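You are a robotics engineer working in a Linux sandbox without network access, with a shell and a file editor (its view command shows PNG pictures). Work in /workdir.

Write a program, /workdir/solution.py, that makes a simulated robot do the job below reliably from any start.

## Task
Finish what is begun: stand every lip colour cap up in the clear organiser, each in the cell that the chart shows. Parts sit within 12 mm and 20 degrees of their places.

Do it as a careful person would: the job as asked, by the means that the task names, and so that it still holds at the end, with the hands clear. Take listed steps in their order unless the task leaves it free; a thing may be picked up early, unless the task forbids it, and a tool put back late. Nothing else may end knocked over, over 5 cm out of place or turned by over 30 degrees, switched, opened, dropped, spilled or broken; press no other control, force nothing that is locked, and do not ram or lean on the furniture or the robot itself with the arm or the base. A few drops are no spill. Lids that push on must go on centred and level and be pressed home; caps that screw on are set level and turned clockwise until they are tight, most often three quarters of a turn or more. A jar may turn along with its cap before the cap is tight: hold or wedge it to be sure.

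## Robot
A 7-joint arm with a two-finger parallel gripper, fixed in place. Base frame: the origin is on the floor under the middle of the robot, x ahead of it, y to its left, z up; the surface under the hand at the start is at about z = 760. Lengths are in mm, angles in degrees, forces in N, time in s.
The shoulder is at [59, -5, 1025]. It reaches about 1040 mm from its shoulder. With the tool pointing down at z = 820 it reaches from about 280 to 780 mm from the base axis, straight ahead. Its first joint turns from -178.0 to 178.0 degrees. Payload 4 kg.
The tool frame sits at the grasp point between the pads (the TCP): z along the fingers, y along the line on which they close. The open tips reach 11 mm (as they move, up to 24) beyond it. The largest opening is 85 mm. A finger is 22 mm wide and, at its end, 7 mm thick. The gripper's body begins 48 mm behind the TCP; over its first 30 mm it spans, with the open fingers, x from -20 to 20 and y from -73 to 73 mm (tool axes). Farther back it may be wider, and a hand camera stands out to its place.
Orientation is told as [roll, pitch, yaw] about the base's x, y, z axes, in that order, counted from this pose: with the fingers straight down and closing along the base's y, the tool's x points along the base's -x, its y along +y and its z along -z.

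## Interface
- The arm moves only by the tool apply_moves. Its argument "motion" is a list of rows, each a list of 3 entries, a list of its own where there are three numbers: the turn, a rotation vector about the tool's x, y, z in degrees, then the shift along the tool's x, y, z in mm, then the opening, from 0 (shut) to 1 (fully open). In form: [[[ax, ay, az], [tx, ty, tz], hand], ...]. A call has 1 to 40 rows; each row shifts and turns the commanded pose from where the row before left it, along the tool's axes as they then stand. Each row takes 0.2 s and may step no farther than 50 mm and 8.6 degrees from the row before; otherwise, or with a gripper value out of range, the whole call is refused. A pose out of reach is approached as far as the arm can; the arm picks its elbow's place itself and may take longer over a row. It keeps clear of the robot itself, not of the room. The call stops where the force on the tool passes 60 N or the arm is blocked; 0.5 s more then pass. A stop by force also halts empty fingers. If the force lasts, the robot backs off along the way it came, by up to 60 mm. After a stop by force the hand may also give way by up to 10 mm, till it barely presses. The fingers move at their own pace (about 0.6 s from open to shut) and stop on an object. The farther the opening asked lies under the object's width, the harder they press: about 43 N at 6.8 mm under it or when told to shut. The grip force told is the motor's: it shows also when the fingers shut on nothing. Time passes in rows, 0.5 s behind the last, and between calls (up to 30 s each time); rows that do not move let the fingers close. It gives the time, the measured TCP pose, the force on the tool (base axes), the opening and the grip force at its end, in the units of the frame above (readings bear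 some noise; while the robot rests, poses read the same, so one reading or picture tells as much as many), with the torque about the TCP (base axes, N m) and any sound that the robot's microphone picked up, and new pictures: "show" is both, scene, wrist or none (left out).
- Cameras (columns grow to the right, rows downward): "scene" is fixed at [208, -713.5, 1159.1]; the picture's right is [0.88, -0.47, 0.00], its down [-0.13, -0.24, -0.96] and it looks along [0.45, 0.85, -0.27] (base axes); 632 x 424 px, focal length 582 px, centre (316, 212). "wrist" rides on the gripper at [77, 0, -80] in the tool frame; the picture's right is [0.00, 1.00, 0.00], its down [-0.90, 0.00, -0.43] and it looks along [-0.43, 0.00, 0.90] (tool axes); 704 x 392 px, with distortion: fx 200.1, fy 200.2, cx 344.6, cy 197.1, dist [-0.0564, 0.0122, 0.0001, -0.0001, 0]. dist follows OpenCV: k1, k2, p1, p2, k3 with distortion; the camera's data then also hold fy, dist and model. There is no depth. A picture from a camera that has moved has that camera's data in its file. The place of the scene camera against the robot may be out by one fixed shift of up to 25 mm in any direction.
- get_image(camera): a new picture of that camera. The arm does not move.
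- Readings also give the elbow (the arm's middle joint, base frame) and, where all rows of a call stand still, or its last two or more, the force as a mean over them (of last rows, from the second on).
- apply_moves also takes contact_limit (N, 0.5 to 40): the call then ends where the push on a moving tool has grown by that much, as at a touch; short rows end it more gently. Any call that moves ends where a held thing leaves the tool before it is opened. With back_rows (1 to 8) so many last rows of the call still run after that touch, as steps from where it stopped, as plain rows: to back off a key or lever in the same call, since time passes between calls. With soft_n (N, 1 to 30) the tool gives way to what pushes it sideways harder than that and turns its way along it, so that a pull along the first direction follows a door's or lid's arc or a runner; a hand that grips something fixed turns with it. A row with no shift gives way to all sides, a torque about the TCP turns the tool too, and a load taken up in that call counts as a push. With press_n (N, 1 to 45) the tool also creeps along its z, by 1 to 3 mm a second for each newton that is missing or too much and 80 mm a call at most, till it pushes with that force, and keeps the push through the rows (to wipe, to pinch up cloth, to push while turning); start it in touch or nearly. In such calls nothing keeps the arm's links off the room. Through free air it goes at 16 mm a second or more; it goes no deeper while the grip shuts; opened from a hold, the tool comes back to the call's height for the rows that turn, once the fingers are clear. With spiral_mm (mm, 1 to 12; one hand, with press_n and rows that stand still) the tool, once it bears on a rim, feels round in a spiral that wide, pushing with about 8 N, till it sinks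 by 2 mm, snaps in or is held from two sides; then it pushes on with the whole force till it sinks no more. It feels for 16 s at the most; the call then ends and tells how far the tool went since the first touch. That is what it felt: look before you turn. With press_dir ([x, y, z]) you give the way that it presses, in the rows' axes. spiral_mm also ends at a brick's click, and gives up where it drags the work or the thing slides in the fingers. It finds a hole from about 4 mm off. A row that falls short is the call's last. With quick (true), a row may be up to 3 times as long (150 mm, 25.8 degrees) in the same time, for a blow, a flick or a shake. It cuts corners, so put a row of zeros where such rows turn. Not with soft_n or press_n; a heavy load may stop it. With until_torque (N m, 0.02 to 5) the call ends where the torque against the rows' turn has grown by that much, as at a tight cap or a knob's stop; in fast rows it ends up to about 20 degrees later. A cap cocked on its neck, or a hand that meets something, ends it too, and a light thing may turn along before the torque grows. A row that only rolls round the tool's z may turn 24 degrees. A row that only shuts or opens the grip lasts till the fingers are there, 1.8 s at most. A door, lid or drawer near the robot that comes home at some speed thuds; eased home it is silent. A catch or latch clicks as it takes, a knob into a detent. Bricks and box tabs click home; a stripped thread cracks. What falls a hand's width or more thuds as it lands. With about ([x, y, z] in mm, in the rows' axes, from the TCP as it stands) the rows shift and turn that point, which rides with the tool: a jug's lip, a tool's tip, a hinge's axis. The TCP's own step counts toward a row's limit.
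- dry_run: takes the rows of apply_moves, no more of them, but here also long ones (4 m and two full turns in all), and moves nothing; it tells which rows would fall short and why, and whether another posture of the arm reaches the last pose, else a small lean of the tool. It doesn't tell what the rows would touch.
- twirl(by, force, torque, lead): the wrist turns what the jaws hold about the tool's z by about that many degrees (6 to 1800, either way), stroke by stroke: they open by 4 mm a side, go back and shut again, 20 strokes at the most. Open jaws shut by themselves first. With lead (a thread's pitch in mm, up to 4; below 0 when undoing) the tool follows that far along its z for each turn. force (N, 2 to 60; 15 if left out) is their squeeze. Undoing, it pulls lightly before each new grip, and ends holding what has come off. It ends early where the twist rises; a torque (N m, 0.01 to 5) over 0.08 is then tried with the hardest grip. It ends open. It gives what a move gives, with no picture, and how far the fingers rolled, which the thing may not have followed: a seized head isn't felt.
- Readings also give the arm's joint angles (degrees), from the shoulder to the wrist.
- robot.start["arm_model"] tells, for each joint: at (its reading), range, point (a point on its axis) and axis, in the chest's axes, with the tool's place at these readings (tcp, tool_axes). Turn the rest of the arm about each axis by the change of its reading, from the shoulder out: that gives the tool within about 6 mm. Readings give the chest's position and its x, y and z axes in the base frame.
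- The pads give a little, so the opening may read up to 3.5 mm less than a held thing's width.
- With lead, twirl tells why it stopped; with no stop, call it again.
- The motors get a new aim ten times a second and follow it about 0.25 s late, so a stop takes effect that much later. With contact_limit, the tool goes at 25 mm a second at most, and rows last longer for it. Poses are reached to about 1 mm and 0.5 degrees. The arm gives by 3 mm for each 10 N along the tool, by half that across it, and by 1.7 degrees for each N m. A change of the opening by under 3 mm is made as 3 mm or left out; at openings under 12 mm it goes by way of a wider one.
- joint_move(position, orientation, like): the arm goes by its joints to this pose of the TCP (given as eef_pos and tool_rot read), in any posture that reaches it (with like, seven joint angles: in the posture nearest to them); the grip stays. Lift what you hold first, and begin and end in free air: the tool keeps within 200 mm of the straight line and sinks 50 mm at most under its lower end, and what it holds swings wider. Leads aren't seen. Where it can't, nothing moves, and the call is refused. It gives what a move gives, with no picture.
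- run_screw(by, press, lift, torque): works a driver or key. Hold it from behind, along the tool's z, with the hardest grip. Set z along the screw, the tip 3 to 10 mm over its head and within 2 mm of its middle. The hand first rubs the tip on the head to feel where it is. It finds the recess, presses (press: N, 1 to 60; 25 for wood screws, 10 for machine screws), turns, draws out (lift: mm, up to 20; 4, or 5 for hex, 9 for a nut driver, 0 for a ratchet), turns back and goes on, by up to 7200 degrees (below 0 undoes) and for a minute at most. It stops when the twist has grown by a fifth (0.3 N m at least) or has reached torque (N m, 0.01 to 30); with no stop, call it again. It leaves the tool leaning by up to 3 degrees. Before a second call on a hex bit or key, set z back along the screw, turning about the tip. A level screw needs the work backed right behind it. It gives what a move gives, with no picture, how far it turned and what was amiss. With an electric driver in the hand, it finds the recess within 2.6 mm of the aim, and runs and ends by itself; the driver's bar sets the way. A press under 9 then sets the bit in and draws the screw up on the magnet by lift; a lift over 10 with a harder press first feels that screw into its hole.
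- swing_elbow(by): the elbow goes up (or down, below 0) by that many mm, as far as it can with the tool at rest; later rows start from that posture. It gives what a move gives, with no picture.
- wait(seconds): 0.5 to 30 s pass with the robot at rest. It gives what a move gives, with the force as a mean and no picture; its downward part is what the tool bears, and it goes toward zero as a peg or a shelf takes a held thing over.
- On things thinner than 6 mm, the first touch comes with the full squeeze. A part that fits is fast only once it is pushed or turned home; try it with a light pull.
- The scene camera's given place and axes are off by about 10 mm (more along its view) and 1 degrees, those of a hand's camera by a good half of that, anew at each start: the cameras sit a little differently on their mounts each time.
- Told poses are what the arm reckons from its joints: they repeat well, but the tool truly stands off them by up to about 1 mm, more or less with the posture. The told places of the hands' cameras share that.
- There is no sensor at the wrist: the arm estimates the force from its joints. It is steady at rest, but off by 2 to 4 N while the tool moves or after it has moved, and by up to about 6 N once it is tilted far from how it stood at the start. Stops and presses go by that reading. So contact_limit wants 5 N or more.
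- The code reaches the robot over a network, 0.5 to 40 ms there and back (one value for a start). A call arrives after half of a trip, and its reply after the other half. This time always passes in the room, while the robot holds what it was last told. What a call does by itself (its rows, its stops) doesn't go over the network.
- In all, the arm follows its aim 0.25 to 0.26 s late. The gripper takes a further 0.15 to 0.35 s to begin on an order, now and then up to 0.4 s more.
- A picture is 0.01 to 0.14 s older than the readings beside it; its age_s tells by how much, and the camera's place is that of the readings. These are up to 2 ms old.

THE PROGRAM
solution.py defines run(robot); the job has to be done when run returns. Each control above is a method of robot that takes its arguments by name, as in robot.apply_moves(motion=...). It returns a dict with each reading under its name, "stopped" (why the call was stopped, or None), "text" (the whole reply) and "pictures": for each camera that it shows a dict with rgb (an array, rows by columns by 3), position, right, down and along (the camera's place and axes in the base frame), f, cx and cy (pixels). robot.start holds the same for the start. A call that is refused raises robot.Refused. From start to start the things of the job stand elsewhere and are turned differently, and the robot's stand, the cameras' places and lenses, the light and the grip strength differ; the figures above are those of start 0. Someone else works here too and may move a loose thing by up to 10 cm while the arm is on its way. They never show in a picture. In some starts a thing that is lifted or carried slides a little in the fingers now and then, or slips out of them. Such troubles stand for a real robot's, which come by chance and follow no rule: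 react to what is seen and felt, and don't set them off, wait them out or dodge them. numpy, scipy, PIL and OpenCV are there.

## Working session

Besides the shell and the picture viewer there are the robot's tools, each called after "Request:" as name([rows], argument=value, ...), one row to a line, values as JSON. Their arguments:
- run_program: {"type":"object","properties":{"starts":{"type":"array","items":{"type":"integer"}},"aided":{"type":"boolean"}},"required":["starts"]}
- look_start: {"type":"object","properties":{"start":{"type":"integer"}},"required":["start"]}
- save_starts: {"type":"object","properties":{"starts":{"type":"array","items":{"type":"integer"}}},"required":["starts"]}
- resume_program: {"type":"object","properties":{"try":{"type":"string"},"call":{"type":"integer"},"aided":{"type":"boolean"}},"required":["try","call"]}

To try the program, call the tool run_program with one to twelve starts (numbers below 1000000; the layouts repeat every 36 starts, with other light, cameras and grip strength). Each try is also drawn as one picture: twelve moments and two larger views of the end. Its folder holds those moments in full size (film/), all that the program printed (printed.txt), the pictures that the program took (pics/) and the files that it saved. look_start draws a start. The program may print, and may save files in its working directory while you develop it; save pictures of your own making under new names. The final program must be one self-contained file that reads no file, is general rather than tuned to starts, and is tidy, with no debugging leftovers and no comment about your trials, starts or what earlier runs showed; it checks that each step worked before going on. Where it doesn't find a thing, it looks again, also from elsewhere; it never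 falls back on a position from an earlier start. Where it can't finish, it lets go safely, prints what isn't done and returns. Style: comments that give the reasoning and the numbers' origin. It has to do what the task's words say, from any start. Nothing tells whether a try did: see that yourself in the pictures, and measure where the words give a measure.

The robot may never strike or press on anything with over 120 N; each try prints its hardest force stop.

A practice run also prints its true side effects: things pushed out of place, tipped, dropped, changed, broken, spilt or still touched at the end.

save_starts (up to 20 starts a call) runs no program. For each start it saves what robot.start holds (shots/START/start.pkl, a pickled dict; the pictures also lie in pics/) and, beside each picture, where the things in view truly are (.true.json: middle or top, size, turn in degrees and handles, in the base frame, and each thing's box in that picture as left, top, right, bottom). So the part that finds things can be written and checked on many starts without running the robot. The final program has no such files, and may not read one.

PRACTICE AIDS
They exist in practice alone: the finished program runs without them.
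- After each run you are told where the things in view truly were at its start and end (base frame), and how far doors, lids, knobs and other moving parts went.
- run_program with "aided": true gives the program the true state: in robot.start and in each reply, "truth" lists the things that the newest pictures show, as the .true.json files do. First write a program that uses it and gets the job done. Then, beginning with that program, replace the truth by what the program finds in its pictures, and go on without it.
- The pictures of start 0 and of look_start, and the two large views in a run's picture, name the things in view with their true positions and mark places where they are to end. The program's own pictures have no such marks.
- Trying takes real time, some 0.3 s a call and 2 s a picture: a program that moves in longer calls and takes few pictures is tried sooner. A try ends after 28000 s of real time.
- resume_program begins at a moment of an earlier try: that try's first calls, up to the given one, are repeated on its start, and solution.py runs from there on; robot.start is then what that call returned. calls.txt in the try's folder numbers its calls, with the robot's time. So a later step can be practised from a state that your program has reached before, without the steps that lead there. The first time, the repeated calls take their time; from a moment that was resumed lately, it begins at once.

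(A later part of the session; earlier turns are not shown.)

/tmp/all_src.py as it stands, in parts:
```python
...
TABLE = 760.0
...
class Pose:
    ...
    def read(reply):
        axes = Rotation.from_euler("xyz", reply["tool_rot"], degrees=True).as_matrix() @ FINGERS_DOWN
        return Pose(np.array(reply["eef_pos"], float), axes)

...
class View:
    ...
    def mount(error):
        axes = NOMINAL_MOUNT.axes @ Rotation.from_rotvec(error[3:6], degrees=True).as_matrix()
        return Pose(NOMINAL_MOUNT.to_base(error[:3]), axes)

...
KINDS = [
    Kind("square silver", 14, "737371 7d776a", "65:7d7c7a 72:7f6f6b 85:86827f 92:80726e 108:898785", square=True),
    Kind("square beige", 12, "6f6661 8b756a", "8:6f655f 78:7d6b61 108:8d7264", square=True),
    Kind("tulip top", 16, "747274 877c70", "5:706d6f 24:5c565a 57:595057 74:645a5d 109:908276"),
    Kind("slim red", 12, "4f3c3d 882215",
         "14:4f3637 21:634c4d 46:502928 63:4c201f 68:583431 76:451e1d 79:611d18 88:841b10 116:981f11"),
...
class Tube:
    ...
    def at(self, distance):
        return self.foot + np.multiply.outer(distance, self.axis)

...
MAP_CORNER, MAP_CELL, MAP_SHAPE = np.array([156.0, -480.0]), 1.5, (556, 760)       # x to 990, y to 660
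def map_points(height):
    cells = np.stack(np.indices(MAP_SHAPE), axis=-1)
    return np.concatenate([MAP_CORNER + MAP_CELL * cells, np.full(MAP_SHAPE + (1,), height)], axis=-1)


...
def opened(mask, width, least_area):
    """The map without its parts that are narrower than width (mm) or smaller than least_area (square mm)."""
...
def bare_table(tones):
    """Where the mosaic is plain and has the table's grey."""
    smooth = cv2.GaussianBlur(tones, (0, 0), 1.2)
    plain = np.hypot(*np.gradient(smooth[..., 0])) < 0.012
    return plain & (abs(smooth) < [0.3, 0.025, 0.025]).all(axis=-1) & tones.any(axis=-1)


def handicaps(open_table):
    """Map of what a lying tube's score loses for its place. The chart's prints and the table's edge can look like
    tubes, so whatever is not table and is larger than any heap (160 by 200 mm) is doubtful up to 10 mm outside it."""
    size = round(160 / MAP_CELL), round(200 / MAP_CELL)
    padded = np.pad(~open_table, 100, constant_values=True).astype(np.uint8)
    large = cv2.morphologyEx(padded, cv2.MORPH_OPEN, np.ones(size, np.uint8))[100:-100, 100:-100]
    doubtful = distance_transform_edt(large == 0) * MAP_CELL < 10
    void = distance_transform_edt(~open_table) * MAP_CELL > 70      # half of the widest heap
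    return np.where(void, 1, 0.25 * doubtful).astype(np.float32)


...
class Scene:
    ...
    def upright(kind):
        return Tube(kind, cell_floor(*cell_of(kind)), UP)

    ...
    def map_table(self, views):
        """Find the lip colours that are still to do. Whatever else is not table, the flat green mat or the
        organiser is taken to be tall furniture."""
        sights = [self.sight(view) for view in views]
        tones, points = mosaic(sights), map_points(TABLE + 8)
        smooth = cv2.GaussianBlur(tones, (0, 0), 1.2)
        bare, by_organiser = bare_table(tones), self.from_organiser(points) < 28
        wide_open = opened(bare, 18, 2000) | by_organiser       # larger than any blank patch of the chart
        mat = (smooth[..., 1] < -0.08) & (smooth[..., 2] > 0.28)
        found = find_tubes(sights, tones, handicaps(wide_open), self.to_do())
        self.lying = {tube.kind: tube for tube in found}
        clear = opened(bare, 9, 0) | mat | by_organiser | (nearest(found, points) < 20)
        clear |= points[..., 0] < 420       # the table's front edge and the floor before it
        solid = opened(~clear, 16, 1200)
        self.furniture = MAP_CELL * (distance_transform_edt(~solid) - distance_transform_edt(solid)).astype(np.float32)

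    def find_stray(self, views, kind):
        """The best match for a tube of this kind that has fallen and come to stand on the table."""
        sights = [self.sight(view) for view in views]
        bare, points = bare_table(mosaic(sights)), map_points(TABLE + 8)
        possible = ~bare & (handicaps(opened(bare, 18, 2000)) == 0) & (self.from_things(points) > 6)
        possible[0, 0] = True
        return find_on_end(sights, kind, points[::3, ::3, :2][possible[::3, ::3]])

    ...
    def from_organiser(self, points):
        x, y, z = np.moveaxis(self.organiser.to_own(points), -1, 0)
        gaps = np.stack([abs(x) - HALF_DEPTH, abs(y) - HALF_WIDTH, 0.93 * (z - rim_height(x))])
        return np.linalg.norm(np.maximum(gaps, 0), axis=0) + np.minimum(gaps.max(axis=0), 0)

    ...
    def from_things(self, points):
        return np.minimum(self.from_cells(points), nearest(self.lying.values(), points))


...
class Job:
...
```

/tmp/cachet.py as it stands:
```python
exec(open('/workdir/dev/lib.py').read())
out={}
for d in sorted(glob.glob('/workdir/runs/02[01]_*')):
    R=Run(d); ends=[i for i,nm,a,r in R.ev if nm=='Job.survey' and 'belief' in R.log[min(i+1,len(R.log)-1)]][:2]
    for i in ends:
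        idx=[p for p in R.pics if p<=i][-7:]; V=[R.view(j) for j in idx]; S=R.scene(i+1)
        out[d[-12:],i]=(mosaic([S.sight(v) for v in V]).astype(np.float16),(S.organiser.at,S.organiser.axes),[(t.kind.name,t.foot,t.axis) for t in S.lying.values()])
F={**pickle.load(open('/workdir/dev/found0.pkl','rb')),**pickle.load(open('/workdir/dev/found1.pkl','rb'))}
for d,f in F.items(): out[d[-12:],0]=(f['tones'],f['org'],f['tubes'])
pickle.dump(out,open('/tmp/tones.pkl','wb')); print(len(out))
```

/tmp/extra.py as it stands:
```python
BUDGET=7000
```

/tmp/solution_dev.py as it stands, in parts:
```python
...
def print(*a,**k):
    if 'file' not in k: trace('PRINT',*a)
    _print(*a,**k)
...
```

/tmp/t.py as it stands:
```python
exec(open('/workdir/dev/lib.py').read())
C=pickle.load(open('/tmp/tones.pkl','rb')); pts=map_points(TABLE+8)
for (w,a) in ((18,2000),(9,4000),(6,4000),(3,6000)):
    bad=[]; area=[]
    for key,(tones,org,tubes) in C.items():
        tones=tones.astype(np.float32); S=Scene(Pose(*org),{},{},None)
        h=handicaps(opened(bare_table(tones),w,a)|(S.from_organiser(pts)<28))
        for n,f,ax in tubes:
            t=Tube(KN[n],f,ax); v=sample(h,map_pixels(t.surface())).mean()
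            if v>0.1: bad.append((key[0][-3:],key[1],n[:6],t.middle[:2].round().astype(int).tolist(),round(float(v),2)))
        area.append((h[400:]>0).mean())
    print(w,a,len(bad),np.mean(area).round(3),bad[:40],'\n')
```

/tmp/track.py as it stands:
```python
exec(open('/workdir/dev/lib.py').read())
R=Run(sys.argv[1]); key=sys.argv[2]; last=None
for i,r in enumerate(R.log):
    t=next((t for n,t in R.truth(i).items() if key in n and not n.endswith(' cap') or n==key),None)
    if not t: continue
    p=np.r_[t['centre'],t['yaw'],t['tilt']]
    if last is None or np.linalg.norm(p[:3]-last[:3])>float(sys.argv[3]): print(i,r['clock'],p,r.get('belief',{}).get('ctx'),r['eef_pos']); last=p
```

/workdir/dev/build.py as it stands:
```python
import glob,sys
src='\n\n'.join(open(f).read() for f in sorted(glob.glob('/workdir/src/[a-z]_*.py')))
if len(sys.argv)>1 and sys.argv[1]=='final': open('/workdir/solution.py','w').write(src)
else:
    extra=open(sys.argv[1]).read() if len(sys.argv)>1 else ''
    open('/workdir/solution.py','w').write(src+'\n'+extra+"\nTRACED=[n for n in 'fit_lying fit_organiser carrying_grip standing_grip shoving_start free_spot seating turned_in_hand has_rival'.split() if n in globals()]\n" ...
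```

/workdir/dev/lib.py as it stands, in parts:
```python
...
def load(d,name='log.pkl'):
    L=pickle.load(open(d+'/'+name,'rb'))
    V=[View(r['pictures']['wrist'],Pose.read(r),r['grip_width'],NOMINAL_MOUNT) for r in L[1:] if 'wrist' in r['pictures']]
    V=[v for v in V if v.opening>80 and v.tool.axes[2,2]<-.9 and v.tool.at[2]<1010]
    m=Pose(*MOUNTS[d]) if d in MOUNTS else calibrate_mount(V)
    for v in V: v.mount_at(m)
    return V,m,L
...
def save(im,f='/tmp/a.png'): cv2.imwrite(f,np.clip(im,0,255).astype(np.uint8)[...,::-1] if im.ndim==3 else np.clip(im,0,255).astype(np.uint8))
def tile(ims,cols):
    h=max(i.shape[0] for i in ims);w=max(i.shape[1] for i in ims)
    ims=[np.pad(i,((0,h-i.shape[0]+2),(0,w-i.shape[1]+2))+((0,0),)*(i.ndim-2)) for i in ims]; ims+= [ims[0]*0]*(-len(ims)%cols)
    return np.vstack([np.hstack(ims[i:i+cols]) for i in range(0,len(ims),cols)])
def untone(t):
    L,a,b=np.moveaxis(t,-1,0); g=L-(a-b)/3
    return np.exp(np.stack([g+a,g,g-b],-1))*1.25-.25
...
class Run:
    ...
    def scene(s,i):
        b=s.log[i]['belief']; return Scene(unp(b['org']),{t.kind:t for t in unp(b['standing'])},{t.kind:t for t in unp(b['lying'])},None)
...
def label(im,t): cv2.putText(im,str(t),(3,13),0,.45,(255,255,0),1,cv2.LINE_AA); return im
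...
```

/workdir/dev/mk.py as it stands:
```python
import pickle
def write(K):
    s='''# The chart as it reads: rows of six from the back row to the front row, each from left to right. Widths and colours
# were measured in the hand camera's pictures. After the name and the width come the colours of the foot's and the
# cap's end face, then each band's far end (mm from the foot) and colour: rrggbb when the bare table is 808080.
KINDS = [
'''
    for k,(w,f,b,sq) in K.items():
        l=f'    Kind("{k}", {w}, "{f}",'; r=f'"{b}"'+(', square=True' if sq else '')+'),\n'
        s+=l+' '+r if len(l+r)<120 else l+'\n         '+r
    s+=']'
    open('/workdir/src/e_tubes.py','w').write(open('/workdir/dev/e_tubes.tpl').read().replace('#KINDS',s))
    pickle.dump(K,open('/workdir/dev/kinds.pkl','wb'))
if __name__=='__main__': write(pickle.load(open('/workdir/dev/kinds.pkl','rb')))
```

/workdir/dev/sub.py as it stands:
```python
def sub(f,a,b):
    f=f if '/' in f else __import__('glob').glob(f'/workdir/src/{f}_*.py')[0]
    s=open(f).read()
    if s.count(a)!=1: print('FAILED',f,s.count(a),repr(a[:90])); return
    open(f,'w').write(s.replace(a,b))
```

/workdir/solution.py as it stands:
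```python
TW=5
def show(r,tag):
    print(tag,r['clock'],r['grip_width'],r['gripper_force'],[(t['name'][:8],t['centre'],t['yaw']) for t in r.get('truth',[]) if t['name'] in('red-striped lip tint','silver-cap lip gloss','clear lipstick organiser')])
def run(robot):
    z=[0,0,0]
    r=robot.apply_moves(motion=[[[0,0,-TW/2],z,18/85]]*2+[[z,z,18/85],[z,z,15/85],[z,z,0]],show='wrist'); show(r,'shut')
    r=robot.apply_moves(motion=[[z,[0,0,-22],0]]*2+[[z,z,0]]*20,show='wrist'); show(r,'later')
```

```bash
cd /workdir; sed -i 's/^    R=Run(d); ends/    try: R=Run(d)\n    except Exception: print("skip",d); continue\n    ends/' /tmp/cachet.py; OMP_NUM_THREADS=1 python /tmp/cachet.py; OMP_NUM_THREADS=1 python /tmp/t.py; cat /tmp/f0.txt
```

```text
skip /workdir/runs/020_start109
skip /workdir/runs/020_start116
63
18 2000 23 0.794 [('110', 74, 'cream,', [773, 535], 0.25), ('114', 8, 'short,', [655, 78], 0.14), ('114', 8, 'dark r', [662, 43], 0.58), ('114', 8, 'mauve,', [645, 61], 0.31), ('152', 8, 'square', [689, -153], 0.24), ('152', 8, 'brown,', [797, -163], 0.25), ('152', 88, 'square', [688, -153], 0.25), ('152', 88, 'brown,', [797, -164], 0.25), ('159', 86, 'cream,', [790, 504], 0.25), ('160', 86, 'square', [668, -253], 0.25), ('160', 86, 'brown,', [779, -254], 0.19), ('161', 8, 'square', [764, -142], 0.21), ('161', 8, 'brown,', [657, -148], 0.35), ('161', 74, 'cream,', [788, 496], 0.25), ('161', 74, 'square', [764, -142], 0.21), ('161', 74, 'brown,', [657, -148], 0.35), ('162', 95, 'cream,', [823, 416], 0.25), ('rt6', 0, 'long, ', [799, -140], 0.1), ('rt6', 0, 'long, ', [674, 92], 0.28), ('rt6', 0, 'cream,', [667, 134], 0.23), ('rt6', 0, 'all pu', [697, -62], 0.15), ('rt6', 0, 'coral ', [623, -43], 0.21), ('rt6', 0, 'flower', [601, -34], 0.14)] 

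9 4000 5 0.781 [('110', 74, 'cream,', [773, 535], 0.25), ('159', 86, 'cream,', [790, 504], 0.25), ('161', 74, 'cream,', [788, 496], 0.25), ('162', 95, 'cream,', [823, 416], 0.25), ('rt6', 0, 'long, ', [799, -140], 0.1)] 

6 4000 4 0.776 [('110', 74, 'cream,', [773, 535], 0.25), ('159', 86, 'cream,', [790, 504], 0.25), ('161', 74, 'cream,', [788, 496], 0.25), ('162', 95, 'cream,', [823, 416], 0.25)] 

3 6000 4 0.769 [('110', 74, 'cream,', [773, 535], 0.25), ('159', 86, 'cream,', [790, 504], 0.25), ('161', 74, 'cream,', [788, 496], 0.25), ('162', 95, 'cream,', [823, 416], 0.25)] 

All lip colours stand in their cells.
010_start13 82s plan 81 0.7 5.3 calls 608 sim 1121 24 swing [25.  9. 50.] top [122. 284.] [('slide', array([30., -9., 47.])), ('reach', array([ 566.,  -57., 1004.]))]
```

```bash
cd /workdir; cat > /tmp/ed.py <<'E'
exec(open('/workdir/dev/sub.py').read())
T='/workdir/dev/e_tubes.tpl'
sub(T,'''def handicaps(open_table):
    """Map of what a lying tube's score loses for its place. The chart's prints and the table's edge can look like
    tubes, so whatever is not table and is larger than any heap (160 by 200 mm) is doubtful up to 10 mm outside it."""
''','''def handicaps(bare, by_organiser):
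    """Map of what a tube's score loses for its place. The chart's prints and the table's edge can look like tubes,
    so whatever is not table and is larger than any heap (160 by 200 mm) is doubtful up to 10 mm outside it."""
    open_table = opened(bare, 6, 4000) | by_organiser       # larger than any blank patch of the chart
''')
sub('g','''        wide_open = opened(bare, 18, 2000) | by_organiser       # larger than any blank patch of the chart
''','')
sub('g','handicaps(wide_open)','handicaps(bare, by_organiser)')
sub('g','''(handicaps(opened(bare, 18, 2000)) == 0) & (self.from_things(points) > 6)''','''(handicaps(bare, self.from_organiser(points) < 28) == 0) & (self.from_things(points) > 6)''')
E
python /tmp/ed.py; python dev/mk.py; cat > /tmp/t.py <<'E'
exec(open('/workdir/dev/lib.py').read())
C=pickle.load(open('/tmp/tones.pkl','rb')); pts=map_points(TABLE+8); L=[]
for key,(tones,org,tubes) in C.items():
    tones=tones.astype(np.float32); S=Scene(Pose(*org),{},{},None); b=bare_table(tones); o=S.from_organiser(pts)<28
    h=handicaps(b,o); h0=handicaps(opened(b,18,2000),o)
    im=untone(tones)*150; im[...,2]+=h*200*(h<1); im[h==1]*=.5
    L.append((((h==0)&(h0>0)).sum(),label(cv2.resize(im.clip(0,255).astype(np.uint8)[::-1,::-1],None,fx=.62,fy=.62,interpolation=cv2.INTER_AREA),key)))
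L.sort(key=lambda x:-x[0]); print([x[0] for x in L]); save(tile([x[1] for x in L[:9]],3))
E
OMP_NUM_THREADS=1 python /tmp/t.py; cat /tmp/f0.txt
```

```text
[np.int64(17955), np.int64(14377), np.int64(12976), np.int64(12611), np.int64(9572), np.int64(8713), np.int64(8284), np.int64(7084), np.int64(6781), np.int64(6655), np.int64(6482), np.int64(6387), np.int64(6133), np.int64(6103), np.int64(5910), np.int64(5909), np.int64(5871), np.int64(5804), np.int64(5760), np.int64(5721), np.int64(5648), np.int64(5534), np.int64(5515), np.int64(5478), np.int64(5468), np.int64(5057), np.int64(4954), np.int64(4877), np.int64(4666), np.int64(4588), np.int64(4461), np.int64(4429), np.int64(4307), np.int64(4244), np.int64(4215), np.int64(4066), np.int64(3760), np.int64(3682), np.int64(3670), np.int64(3500), np.int64(3494), np.int64(3429), np.int64(3339), np.int64(3242), np.int64(3216), np.int64(3203), np.int64(3131), np.int64(2626), np.int64(2612), np.int64(2609), np.int64(2520), np.int64(2373), np.int64(2318), np.int64(2225), np.int64(2215), np.int64(2010), np.int64(1800), np.int64(1760), np.int64(1719), np.int64(1688), np.int64(1677), np.int64(1353), np.int64(792)]
All lip colours stand in their cells.
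010_start13 82s plan 81 0.7 5.3 calls 608 sim 1121 24 swing [25.  9. 50.] top [122. 284.] [('slide', array([30., -9., 47.])), ('reach', array([ 566.,  -57., 1004.]))]
```

View /tmp/a.png

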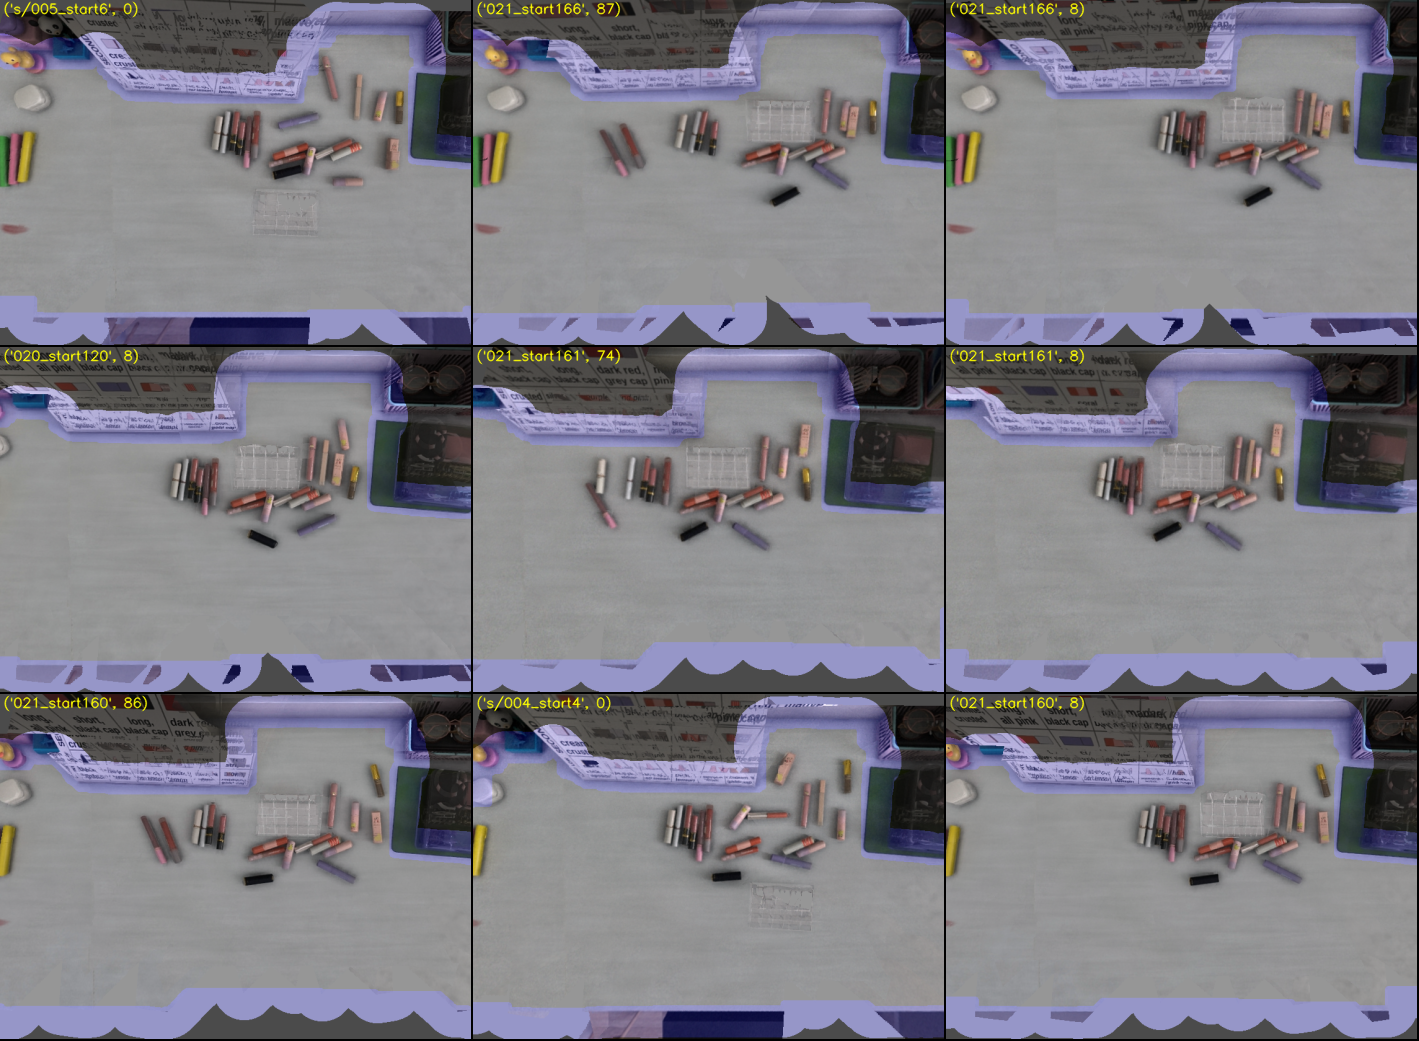

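```bash
cd /workdir; sleep 60; cat /tmp/f0.txt; ps aux | grep fake | head -3; python /tmp/track.py 021_start166 "" 100 2>/dev/null | head -3; grep -n "PRINT" runs/021_start166/trace.txt | head -20; cat > /tmp/known.py <<'E'
exec(open('/workdir/dev/lib.py').read())
R=Run(sys.argv[1]); i=int(sys.argv[2]); S=R.scene(i); print('KNOWN=',[k.name for k in S.standing]); print(R.log[i]['eef_pos'],R.log[i]['grip_width'],R.log[i]['belief']['ctx'])
E
python /tmp/known.py 021_start169 580; sed -n 575,585p runs/021_start169/calls.txt | cut -c1-150
```

```text
All lip colours stand in their cells.
010_start13 82s plan 81 0.7 5.3 calls 608 sim 1121 24 swing [25.  9. 50.] top [122. 284.] [('slide', array([30., -9., 47.])), ('reach', array([ 566.,  -57., 1004.]))]
All lip colours stand in their cells.
011_start69 95s plan 84 0.8 5.7 calls 634 sim 1215 24 swing [24. 12. 48.] top [ 94. 252.] [('reach', array([ 549., -200.,  907.])), ('reach', array([ 549., -200.,  867.])), ('reach', array([ 549., -200.,  867.])), ('reach', array([ 549., -200.,  907.]))]
agent    31761  0.0  0.0   4320  2688 ?        S    23:46   0:00 grep fake
0 0.0 [697. -86. 791. -91.   0.] None [475.4, 263.3, 1066.9]
187:PRINT Looking again: short, black cap was hemmed in.
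258:PRINT Looking again: long, black cap was hemmed in.
612:PRINT Looking again: red stripes is no longer where it was.
632:PRINT Looking again: red stripes is out of reach.
671:PRINT Looking again: red stripes is not in sight.
692:PRINT Looking again: red stripes is out of reach.
712:PRINT Looking again: red stripes is out of reach.
751:PRINT Looking again: red stripes is not in sight.
772:PRINT Looking again: red stripes is out of reach.
792:PRINT Looking again: red stripes is out of reach.
831:PRINT Looking again: red stripes is not in sight.
852:PRINT Looking again: red stripes is out of reach.
872:PRINT Looking again: red stripes is out of reach.
1516:PRINT Looking again: red stripes is not in sight.
1537:PRINT Looking again: red stripes is out of reach.
1557:PRINT Looking again: red stripes is out of reach.
1577:PRINT Looking again: red stripes is out of reach.
1597:PRINT Looking again: red stripes is out of reach.
1617:PRINT Looking again: red stripes is out of reach.
1637:PRINT Looking again: red stripes is out of reach.
KNOWN= ['square silver', 'tulip top', 'slim red', 'slim black', 'all orange', 'square beige', 'short, black cap', 'long, black cap', 'slim white, crusted', 'long, all pink', 'dark red, grey cap', 'mauve, pink cap', 'red stripes', 'cream, crusted', 'coral and pink', 'flowers on the cap', 'all purple', 'red, silver cap', 'pale pink, lemon', 'black lipstick']
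[540.0, 450.3, 975.8] 38.4 ['Job.survey']
575 1436.5 s apply_moves
576 1438.2 s apply_moves
577 1440.3 s apply_moves
578 1442.1 s apply_moves
579 1444.2 s apply_moves
580 1449.2 s apply_moves
581 1452.2 s joint_move
582 1455.2 s joint_move
583 1456.4 s apply_moves
584 1458.1 s apply_moves
585 1459.8 s apply_moves
```

```bash
cd /workdir; cat > dev/resx.py <<'E'
# extra.py for resuming: python dev/resx.py run call [call of the organiser's belief] [budget]
exec(open('/workdir/dev/lib.py').read())
R=Run(sys.argv[1]); i=int(sys.argv[2]); S=R.scene(i); O=R.scene(int(sys.argv[3]) if len(sys.argv)>3 else i).organiser
open('/tmp/extra.py','w').write(f'''BUDGET={sys.argv[4] if len(sys.argv)>4 else 7000}
_init=Job.__init__
def _init2(s,r):
    _init(s,r); K=[k for k in KINDS if k.name in {[k.name for k in S.standing]}]; s.done.update(K)
    s.hand.mount=Pose(np.array({R.mount.at.tolist()}),np.array({R.mount.axes.tolist()}))
    s.scene=Scene(Pose(np.array({O.at.tolist()}),np.array({O.axes.tolist()})),{{k:Scene.upright(k) for k in K}},{{}},np.full(MAP_SHAPE,100,np.float32))
Job.__init__=_init2
''')
print(R.log[i]['eef_pos'],R.log[i]['grip_width'],R.log[i]['belief']['ctx'],len(S.standing),O.at)
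E
python dev/resx.py 021_start169 575 470 900; python dev/build.py /tmp/extra.py
```

```text
[660.9, 70.4, 975.3] 84.7 ['Job.survey'] 20 [697.81  14.55 760.  ]
```

Request:
resume_program(try="021_start169", call=575, aided=true)

```text
start 169: the program ran to its end; ended at 1968 s after 223 calls; force stops 0; side effects: lip rose/cap is still touched; lip lemon2/cap is still touched; picture: runs/024_start169/film.png
truly, at the start (base frame, mm): clear lipstick organiser middle [697.0, 14.0, 791.0], turned -91.0 degrees; black lipstick middle [531.0, 74.0, 770.0], turned -172.0 degrees; pale pink lemon-print lip gloss middle [611.0, 9.0, 769.0], turned 76.0 degrees; lilac-cap lip gloss middle [612.0, -127.0, 769.0], turned 24.0 degrees; peach lemon-print lip gloss middle [706.0, -142.0, 769.0], turned -95.0 degrees; square pink lipstick middle [624.0, -187.0, 771.0], turned -94.0 degrees; gold-cap lip gloss middle [802.0, -181.0, 768.0], turned -84.0 degrees; crusted cream lip oil middle [683.0, 231.0, 768.0], turned 81.0 degrees; silver-cap lip gloss middle [638.0, -68.0, 768.0], turned 24.0 degrees; purple lip cream middle [546.0, -82.0, 768.0], turned 1.0 degrees; coral and pink lip tint middle [620.0, 65.0, 768.0], turned -161.0 degrees; flower-cap lip gloss middle [606.0, 52.0, 767.0], turned 16.0 degrees; red-striped lip tint middle [631.0, -95.0, 769.0], turned 24.0 degrees; crusted white lip tint middle [687.0, 212.0, 766.0], turned 82.0 degrees; clear pink lip gloss middle [709.0, -94.0, 768.0], turned -96.0 degrees; short pink black-cap lip gloss middle [672.0, 175.0, 768.0], turned 83.0 degrees
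truly, at the end (base frame, mm): clear lipstick organiser middle [725.0, 12.0, 791.0], turned -85.0 degrees; black lipstick middle [680.0, 72.0, 776.0], turned -102.0 degrees; pale pink lemon-print lip gloss middle [682.0, 48.0, 786.0], turned -71.0 degrees; lilac-cap lip gloss middle [612.0, -127.0, 769.0], turned 24.0 degrees; peach lemon-print lip gloss middle [689.0, -3.0, 831.0], turned -34.0 degrees; square pink lipstick middle [624.0, -187.0, 771.0], turned -94.0 degrees; gold-cap lip gloss middle [802.0, -181.0, 768.0], turned -84.0 degrees; crusted cream lip oil middle [706.0, 74.0, 796.0], turned 146.0 degrees; silver-cap lip gloss middle [709.0, 51.0, 803.0], turned -84.0 degrees; purple lip cream middle [712.0, 24.0, 808.0], turned -141.0 degrees; coral and pink lip tint middle [716.0, -2.0, 807.0], turned -124.0 degrees; flower-cap lip gloss middle [709.0, -27.0, 803.0], turned -66.0 degrees; red-striped lip tint middle [716.0, -50.0, 790.0], turned -99.0 degrees; crusted white lip tint middle [731.0, 76.0, 813.0], turned -83.0 degrees; clear pink lip gloss middle [733.0, 52.0, 823.0], turned -84.0 degrees; frosted-cap lip tint middle [734.0, -28.0, 824.0], turned -77.0 degrees
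Looking again: peach, lemon slipped out of the fingers.
DEV BUDGET OVER
```

```bash
cd /workdir; grep -v "^   #" runs/024_start169/trace.txt | cut -c1-200 | head -120; python /tmp/track.py 024_start169 peach 10 | cut -c1-170 | head -60
```

```text
> Job.survey 
   Route.plan -> ((), [-28.2  18.1  -0.  102.3 -13.8  42.7  37. ], (P[ 520. -190.  975.][  0.  20. 180.])) 0.2s
   Scene.locate -> (0.94, P[724.3  12.5 760. ][ 180.     0.  -175.2]) 3.4s
>> Job.inspect 
    Route.plan -> ((), [ -5.7  28.6 -22.9  88.9  24.2  41.8 152.8], (P[659.4  75.6 980. ][  0. -25.   0.])) 0.2s
    Scene.locate -> (0.54, P[695.7  11.6 760. ][-180.     0.  -176.9]) 0.2s
    Scene.locate -> (1.22, P[724.7  12.9 760. ][-180.     0.  -174.9]) 42.6s
   Job.inspect -> (., ., .) 43.0s
> Job.search peach, lemon
>> Job.take_out <peach, lemon [-107.5  259.2   36.5] h0.0 z1.00> 0
    free_spot -> P[629.8 175.2 781.5][   0.    62.  -164.5] 0.1s
    Route.plan -> ((), [ 41.1  27.1   8.4 115.5  36.7  16.1 117.1], (P[518.2 231.8 878. ][  0.  -28.    5.1], P[582.1 260.4 878. ][  0.  -28.    5.1])) 0.2s
> Job.lay_down 
   free_spot -> P[629.8 175.2 781.5][   0.    62.  -164.5] 0.1s
   Route.plan -> ((P[582.  260.3 879.2][ -0.1 -28.    5.3], P[518.1 231.7 879.2][ -0.1 -28.    5.3], P[518.1 231.7 904.2][ -0.1 -28.    5.3]), [ 20.4  -3.9  -0.  139.  -14.3 -17.6  11.3], (P[ 504.6  1
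> Job.survey 
   Route.plan -> ((P[601.5 166.2 911.2][  -0.5   62.1 -164.9]), [-34.4  25.1  -0.   91.4 -15.1  47.8  43.1], (P[ 545. -260.  975.][  0.  20. 180.])) 0.3s
   Scene.locate -> (0.96, P[723.6  13.7 760. ][-180.     0.  -172.8]) 3.0s
> Job.advance peach, lemon
   standing_grip -> G(P[630.1 175.6 781.5][   0.    62.  -164.6] w26.0 room3.0 cost0.0) 0.0s
>> Job.aim <peach, lemon [665.3 185.3 769. ] h-164.6 z0.00> G(P[630.1 175.6 781.5][   0.    62.  -164.6] w26.0 room3.0 cost0.0)
    Route.plan -> ((), [ 18.9  42.3   0.  135.8  -3.6 -60.1   0.1], (P[601.2 167.5 876.5][   0.    62.  -164.6], P[630.1 175.6 826.5][   0.    62.  -164.6])) 0.2s
>>> Job.refit <peach, lemon [665.3 185.3 769. ] h-164.6 z0.00>
     fit_lying -> (<peach, lemon [665.4 185.  769. ] h-165.4 z0.00>, 0.70, 1.35, 1.00) 0.0s
    Job.refit -> <peach, lemon [665.4 185.  769. ] h-165.4 z0.00> 0.0s
    standing_grip -> G(P[630.1 175.8 781.5][   0.    62.  -165.4] w26.0 room3.0 cost0.0) 0.0s
   Job.aim -> (<peach, lemon [665.4 185.  769. ] h-165.4 z0.00>, G(P[630.1 175.8 781.5][   0.    62.  -165.4] w26.0 room3.0 cost0.0), .) 0.3s
   has_rival -> False 0.0s
>> Job.take <peach, lemon [665.4 185.  769. ] h-165.4 z0.00> G(P[630.1 175.8 781.5][   0.    62.  -165.4] w26.0 room3.0 cost0.0)
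>> Job.insert 
    turned_in_hand -> None 0.0s
    seating -> (0.50, 0.00) 0.1s
    Route.plan -> ((P[601.2 167.7 946.9][   0.8   61.8 -164.5]), [  -2.7   22.5    0.   122.7  -28.6    7.7 -144.7], (P[545.8  -3.3 882.4][ -0.  -28.2   5.1], P[675.8  -4.  882.4][ -0.  -28.2   5.1]))
    turned_in_hand -> None 0.0s
    Scene.locate -> (1.43, P[724.5  12.9 760. ][-180.    0. -175.]) 0.1s
    turned_in_hand -> None 0.0s
    turned_in_hand -> None 0.0s
    turned_in_hand -> None 0.0s
    turned_in_hand -> None 0.0s
    turned_in_hand -> None 0.0s
> Job.lay_down 
   free_spot -> P[630.4 203.9 781.8][   0.8   61.8 -161.4] 0.1s
   Route.plan -> ((P[545.9  -3.8 907.2][ -0.1 -28.3   5.2]), [ 27.4  34.7   7.  140.9  -1.9 -57.   -3.9], (P[563.8 182.4 911.8][   0.8   61.8 -161.4], P[630.4 203.9 826.8][   0.8   61.8 -161.4])) 3.3s
> Job.advance peach, lemon
   standing_grip -> G(P[630.2 204.  781.5][   0.    62.  -162.1] w26.0 room3.0 cost0.0) 0.0s
>> Job.aim <peach, lemon [665.  215.2 769. ] h-162.1 z0.00> G(P[630.2 204.  781.5][   0.    62.  -162.1] w26.0 room3.0 cost0.0)
>>> Job.refit <peach, lemon [665.  215.2 769. ] h-162.1 z0.00>
     fit_lying -> (<peach, lemon [665.  215.2 769. ] h-162.1 z0.00>, 0.70, 1.33, 1.00) 0.0s
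    Job.refit -> <peach, lemon [665.  215.2 769. ] h-162.1 z0.00> 0.0s
    standing_grip -> G(P[630.2 204.  781.5][   0.    62.  -162.1] w26.0 room3.0 cost0.0) 0.0s
   Job.aim -> (<peach, lemon [665.  215.2 769. ] h-162.1 z0.00>, G(P[630.2 204.  781.5][   0.    62.  -162.1] w26.0 room3.0 cost0.0), .) 0.0s
   has_rival -> False 0.1s
>> Job.take <peach, lemon [665.  215.2 769. ] h-162.1 z0.00> G(P[630.2 204.  781.5][   0.    62.  -162.1] w26.0 room3.0 cost0.0)
>> Job.insert 
    turned_in_hand -> None 0.0s
    seating -> (0.50, 0.00) 0.1s
    Route.plan -> ((P[563.4 182.7 911.1][   0.1   62.  -161.9]), [   6.    19.6   10.9  120.5  -31.7   14.5 -142.6], (P[546.   -3.1 907.8][  0.  -27.9   5. ], P[676.   -3.9 882.8][  0.  -27.9   5. ]))
PRINT Looking again: peach, lemon slipped out of the fingers.
> Job.survey 
   Route.plan -> ((), [-19.7  12.4   0.  110.3 -10.6  38.9  26.9], (P[ 500. -120.  975.][  0.  20. 180.])) 0.1s
   Scene.locate -> (0.98, P[724.3  12.6 760. ][ 180.     0.  -174.9]) 3.3s
> Job.advance peach, lemon
   standing_grip -> None 0.0s
   carrying_grip -> G(P[531.5 162.8 785. ][   0.     0.  -176.4] w26.0 room3.0 cost0.0) 0.0s
>> Job.aim <peach, lemon [531.5 162.8 769. ] h3.6 z0.00> G(P[531.5 162.8 785. ][   0.     0.  -176.4] w26.0 room3.0 cost0.0)
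    Route.plan -> ((), [ 23.1  37.1   6.4  91.6  -4.9  51.5 -11.3], (P[531.5 162.8 855. ][   0.     0.  -176.4], P[531.5 162.8 830. ][   0.     0.  -176.4])) 0.1s
>>> Job.refit <peach, lemon [531.5 162.8 769. ] h3.6 z0.00>
     fit_lying -> (<peach, lemon [531.1 163.1 769. ] h3.6 z0.00>, 0.83, 1.22, 1.01) 0.0s
    Job.refit -> <peach, lemon [531.1 163.1 769. ] h3.6 z0.00> 0.0s
    carrying_grip -> G(P[531.1 163.1 785. ][   0.     0.  -176.4] w26.0 room3.0 cost-0.7) 0.1s
   Job.aim -> (<peach, lemon [531.1 163.1 769. ] h3.6 z0.00>, G(P[531.1 163.1 785. ][   0.     0.  -176.4] w26.0 room3.0 cost-0.7), .) 0.2s
>> Job.take <peach, lemon [531.1 163.1 769. ] h3.6 z0.00> G(P[531.1 163.1 785. ][   0.     0.  -176.4] w26.0 room3.0 cost-0.7)
> Job.lay_down 
   free_spot -> P[664.5 214.9 784.9][-0.1 -0.1 17.9] 0.1s
   Route.plan -> ((P[531.2 163.5 855.6][  -0.1   -0.1 -176.3]), [  7.2  57.9 -32.8  54.2  28.6  74.4 163.6], (P[664.5 214.9 854.9][-0.1 -0.1 17.9], P[664.5 214.9 829.9][-0.1 -0.1 17.9])) 0.2s
> Job.advance peach, lemon
   standing_grip -> G(P[630.6 204.2 781.5][   0.    62.  -162.2] w26.0 room3.0 cost0.0) 0.0s
>> Job.aim <peach, lemon [665.4 215.3 769. ] h-162.2 z0.00> G(P[630.6 204.2 781.5][   0.    62.  -162.2] w26.0 room3.0 cost0.0)
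    Route.plan -> ((P[664.6 214.8 880.8][ 0.1  0.1 17.8]), [ 15.6  31.5  -7.5 127.3  -8.5 -41.1   7.9], (P[630.6 204.2 946.5][   0.    62.  -162.2], P[630.6 204.2 826.5][   0.    62.  -162.2])) 0.8s
>>> Job.refit <peach, lemon [665.4 215.3 769. ] h-162.2 z0.00>
     fit_lying -> (<peach, lemon [663.2 219.4 769. ] h-161.6 z0.00>, 0.76, 1.35, 1.00) 0.0s
    Job.refit -> <peach, lemon [663.2 219.4 769. ] h-161.6 z0.00> 0.0s
    standing_grip -> G(P[628.6 207.8 781.5][   0.    62.  -161.6] w26.0 room3.0 cost0.0) 0.0s
   Job.aim -> (<peach, lemon [663.2 219.4 769. ] h-161.6 z0.00>, G(P[628.6 207.8 781.5][   0.    62.  -161.6] w26.0 room3.0 cost0.0), .) 0.8s
   has_rival -> False 0.1s
>> Job.take <peach, lemon [663.2 219.4 769. ] h-161.6 z0.00> G(P[628.6 207.8 781.5][   0.    62.  -161.6] w26.0 room3.0 cost0.0)
>> Job.insert 
    turned_in_hand -> None 0.0s
    seating -> (0.50, 0.00) 0.1s
    Route.plan -> ((P[561.8 184.8 911.5][   0.2   62.  -161.3]), [   6.    19.6   10.9  120.5  -31.9   14.4 -142.4], (P[546.3  -3.1 908.2][ -0. -28.   5.], P[676.3  -3.8 883.2][ -0. -28.   5.])) 3.7s
    turned_in_hand -> None 0.0s
    Scene.locate -> (1.34, P[724.7  12.4 760. ][-180.     0.  -174.9]) 0.1s
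    turned_in_hand -> None 0.0s
    turned_in_hand -> None 0.0s
    turned_in_hand -> None 0.0s
    turned_in_hand -> None 0.0s
    turned_in_hand -> None 0.0s
> Job.lay_down 
   free_spot -> P[629.7 203.6 781. ][   0.2   62.  -161.9] 0.1s
   Route.plan -> ((P[547.3  -4.9 907.8][  0.1 -27.9   5.2]), [ 27.2  35.1   6.9 141.2  -1.7 -57.9  -4.3], (P[563.1 182.1 911. ][   0.2   62.  -161.9], P[629.7 203.6 826. ][   0.2   62.  -161.9])) 3.7s
> Job.advance peach, lemon
   standing_grip -> G(P[629.8 203.4 781.5][  -0.   62. -162.] w26.0 room3.0 cost0.0) 0.0s
>> Job.aim <peach, lemon [664.5 214.7 769. ] h-162.0 z0.00> G(P[629.8 203.4 781.5][  -0.   62. -162.] w26.0 room3.0 cost0.0)
>>> Job.refit <peach, lemon [664.5 214.7 769. ] h-162.0 z0.00>
     fit_lying -> (<peach, lemon [664.1 214.9 769. ] h-161.6 z0.00>, 0.77, 1.31, 1.00) 0.0s
    Job.refit -> <peach, lemon [664.1 214.9 769. ] h-161.6 z0.00> 0.0s
    standing_grip -> G(P[629.4 203.3 781.5][   0.    62.  -161.6] w26.0 room3.0 cost0.0) 0.0s
   Job.aim -> (<peach, lemon [664.1 214.9 769. ] h-161.6 z0.00>, G(P[629.4 203.3 781.5][   0.    62.  -161.6] w26.0 room3.0 cost0.0), .) 0.0s
   has_rival -> False 0.1s
>> Job.take <peach, lemon [664.1 214.9 769. ] h-161.6 z0.00> G(P[629.4 203.3 781.5][   0.    62.  -161.6] w26.0 room3.0 cost0.0)
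>> Job.insert 
    turned_in_hand -> None 0.0s
    seating -> (0.50, 0.00) 0.1s
    Route.plan -> ((P[562.9 181.4 911. ][   0.1   61.9 -161.5]), [   5.8   19.7   10.9  120.8  -33.4   14.1 -140.7], (P[546.4  -3.6 907.5][ -0.  -28.2   5.1], P[676.4  -4.5 882.5][ -0.  -28.2   5.1]))
    turned_in_hand -> None 0.0s
    Scene.locate -> (1.36, P[724.3  12.5 760. ][-180.    0. -175.]) 0.1s
    turned_in_hand -> None 0.0s
    turned_in_hand -> None 0.0s
    turned_in_hand -> None 0.0s
    turned_in_hand -> None 0.0s
0 1436.5 [595. 262. 785.  95.   0.] None [660.7, 70.3, 975.5]
28 1529.8 [595. 261. 805.  96.   1.] ['Job.search', 'Job.take_out'] [582.0, 260.3, 854.2]
29 1533.7 [531. 233. 855.  96.   1.] ['Job.lay_down'] [517.9, 231.8, 904.1]
30 1537.8 [529. 251. 947.   9.  55.] ['Job.lay_down'] [502.0, 225.3, 981.7]
31 1539.9 [ 545.  217. 1008.  -42.   76.] ['Job.lay_down'] [505.6, 192.8, 1030.2]
32 1542.0 [ 552.  153. 1064.  -75.   90.] ['Job.lay_down'] [504.7, 140.5, 1077.1]
33 1544.5 [677. 189. 789. -75.  90.] ['Job.lay_down'] [629.4, 176.1, 802.5]
34 1546.4 [678. 188. 769. -75.  90.] ['Job.lay_down'] [629.5, 175.3, 781.9]
59 1605.2 [677. 188. 814. -75.  90.] ['Job.advance', 'Job.take'] [630.1, 175.8, 826.9]
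60 1609.5 [649. 180. 934. -75.  90.] ['Job.advance', 'Job.insert'] [601.5, 167.7, 946.8]
61 1612.7 [ 643.   75.  885. -127.   69.] ['Job.advance', 'Job.insert'] [600.9, 81.3, 911.2]
62 1615.9 [603.  11. 848. 152.  37.] ['Job.advance', 'Job.insert'] [576.8, 22.9, 888.6]
63 1619.2 [558.  -2. 834.  96.   0.] ['Job.advance', 'Job.insert'] [545.7, -3.3, 882.5]
65 1621.5 [689.  -3. 834.  96.   0.] ['Job.advance', 'Job.insert'] [675.8, -3.6, 882.3]
76 1638.4 [559.  -3. 858.  95.   0.] ['Job.lay_down'] [546.1, -3.9, 907.0]
77 1641.7 [595.  -1. 846. 153.  38.] ['Job.lay_down'] [568.6, 13.4, 886.9]
78 1645.0 [ 627.   71.  866. -125.   71.] ['Job.lay_down'] [583.7, 78.5, 891.4]
79 1648.0 [610. 197. 899. -72.  90.] ['Job.lay_down'] [563.5, 182.4, 911.6]
80 1649.7 [677. 218. 791. -72.  90.] ['Job.lay_down'] [630.3, 203.7, 803.7]
81 1651.7 [677. 219. 769. -72.  90.] ['Job.lay_down'] [630.4, 204.1, 782.0]
87 1663.1 [677. 219. 814. -73.  90.] ['Job.advance', 'Job.take'] [630.0, 204.3, 826.1]
88 1668.3 [520. 162. 769. -86.  90.] ['Job.advance', 'Job.insert'] [564.0, 183.0, 911.6]
110 1720.7 [520. 162. 815. -86.  90.] ['Job.advance', 'Job.take'] [531.2, 163.5, 830.6]
111 1721.9 [520. 162. 840. -86.  90.] ['Job.lay_down'] [531.3, 163.3, 855.1]
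112 1725.6 [565. 183. 833. -18.  92.] ['Job.lay_down'] [568.2, 194.6, 848.4]
113 1729.2 [622. 207. 833.  48.  90.] ['Job.lay_down'] [613.3, 215.4, 848.4]
114 1732.9 [676. 219. 839. 108.  90.] ['Job.lay_down'] [664.6, 215.4, 855.0]
115 1734.2 [675. 218. 791. 108.  90.] ['Job.lay_down'] [664.3, 214.3, 806.2]
116 1736.1 [676. 218. 769. 108.  90.] ['Job.lay_down'] [664.9, 215.3, 784.9]
126 1760.0 [675. 222. 815. 108.  90.] ['Job.advance', 'Job.take'] [628.3, 206.7, 826.5]
127 1765.2 [608. 200. 899. 108.  90.] ['Job.advance', 'Job.insert'] [561.3, 184.6, 911.4]
128 1768.4 [625.  78. 859.  72.  69.] ['Job.advance', 'Job.insert'] [582.5, 85.6, 885.1]
129 1771.8 [595.   6. 841.  16.  38.] ['Job.advance', 'Job.insert'] [570.0, 19.3, 882.4]
130 1775.0 [558.  -2. 859. -44.   0.] ['Job.advance', 'Job.insert'] [546.7, -3.0, 908.0]
132 1777.5 [689.  -3. 835. -44.   1.] ['Job.advance', 'Job.insert'] [676.6, -4.0, 884.0]
143 1794.8 [559.  -3. 858. -44.   0.] ['Job.lay_down'] [546.4, -3.8, 906.7]
144 1798.1 [591. -15. 844.  13.  39.] ['Job.lay_down'] [565.4, 0.7, 884.1]
145 1801.2 [627.  58. 865.  69.  71.] ['Job.lay_down'] [583.8, 67.5, 889.5]
146 1804.1 [610. 197. 899. 108.  90.] ['Job.lay_down'] [563.0, 181.7, 911.0]
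147 1805.9 [678. 219. 791. 108.  90.] ['Job.lay_down'] [630.8, 203.9, 802.9]
148 1807.8 [676. 218. 770. 108.  90.] ['Job.lay_down'] [629.2, 203.3, 781.3]
154 1819.2 [676. 217. 814. 107.  90.] ['Job.advance', 'Job.take'] [629.5, 202.9, 826.0]
155 1824.4 [608. 196. 899. 107.  90.] ['Job.advance', 'Job.insert'] [562.0, 181.9, 910.5]
156 1827.4 [626.  61. 865.  69.  70.] ['Job.advance', 'Job.insert'] [583.9, 70.5, 889.8]
157 1830.5 [593. -10. 845.  14.  38.] ['Job.advance', 'Job.insert'] [568.1, 5.5, 885.4]
158 1833.9 [559.  -2. 859. -44.   1.] ['Job.advance', 'Job.insert'] [547.0, -3.3, 907.4]
160 1836.3 [689.  -4. 834. -44.   1.] ['Job.advance', 'Job.insert'] [676.5, -5.0, 882.4]
171 1852.9 [558.  -4. 858. -44.   1.] ['Job.lay_down'] [546.3, -5.2, 906.7]
172 1856.2 [589. -19. 844.  13.  39.] ['Job.lay_down'] [564.2, -2.3, 884.2]
173 1859.3 [626.  54. 866.  68.  71.] ['Job.lay_down'] [583.3, 64.6, 890.4]
174 1862.2 [610. 197. 899. 108.  90.] ['Job.lay_down'] [563.3, 182.8, 910.8]
175 1864.0 [678. 217. 791. 107.  90.] ['Job.lay_down'] [631.2, 203.0, 803.0]
176 1865.9 [677. 219. 769. 108.  90.] ['Job.lay_down'] [630.8, 204.3, 780.9]
182 1877.1 [669. 217. 783. 148.  50.] ['Job.advance', 'Job.take'] [630.5, 204.4, 826.1]
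183 1878.6 [669. 217. 834. 148.  50.] ['Job.lay_down'] [630.6, 204.8, 876.4]
185 1880.9 [684. 220. 775. 126.  75.] ['Job.lay_down'] [638.7, 206.0, 803.7]
187 1884.2 [684. 221. 854. 108.  90.] ['Job.lay_down'] [637.3, 206.4, 874.1]
188 1886.0 [670. 268. 856. 111.  90.] ['Job.lay_down'] [624.2, 249.9, 875.9]
189 1888.2 [670. 268. 784. 112.  90.] ['Job.lay_down'] [624.3, 249.4, 803.9]
190 1890.2 [670. 267. 769. 111.  90.] ['Job.lay_down'] [623.8, 249.3, 789.0]
```

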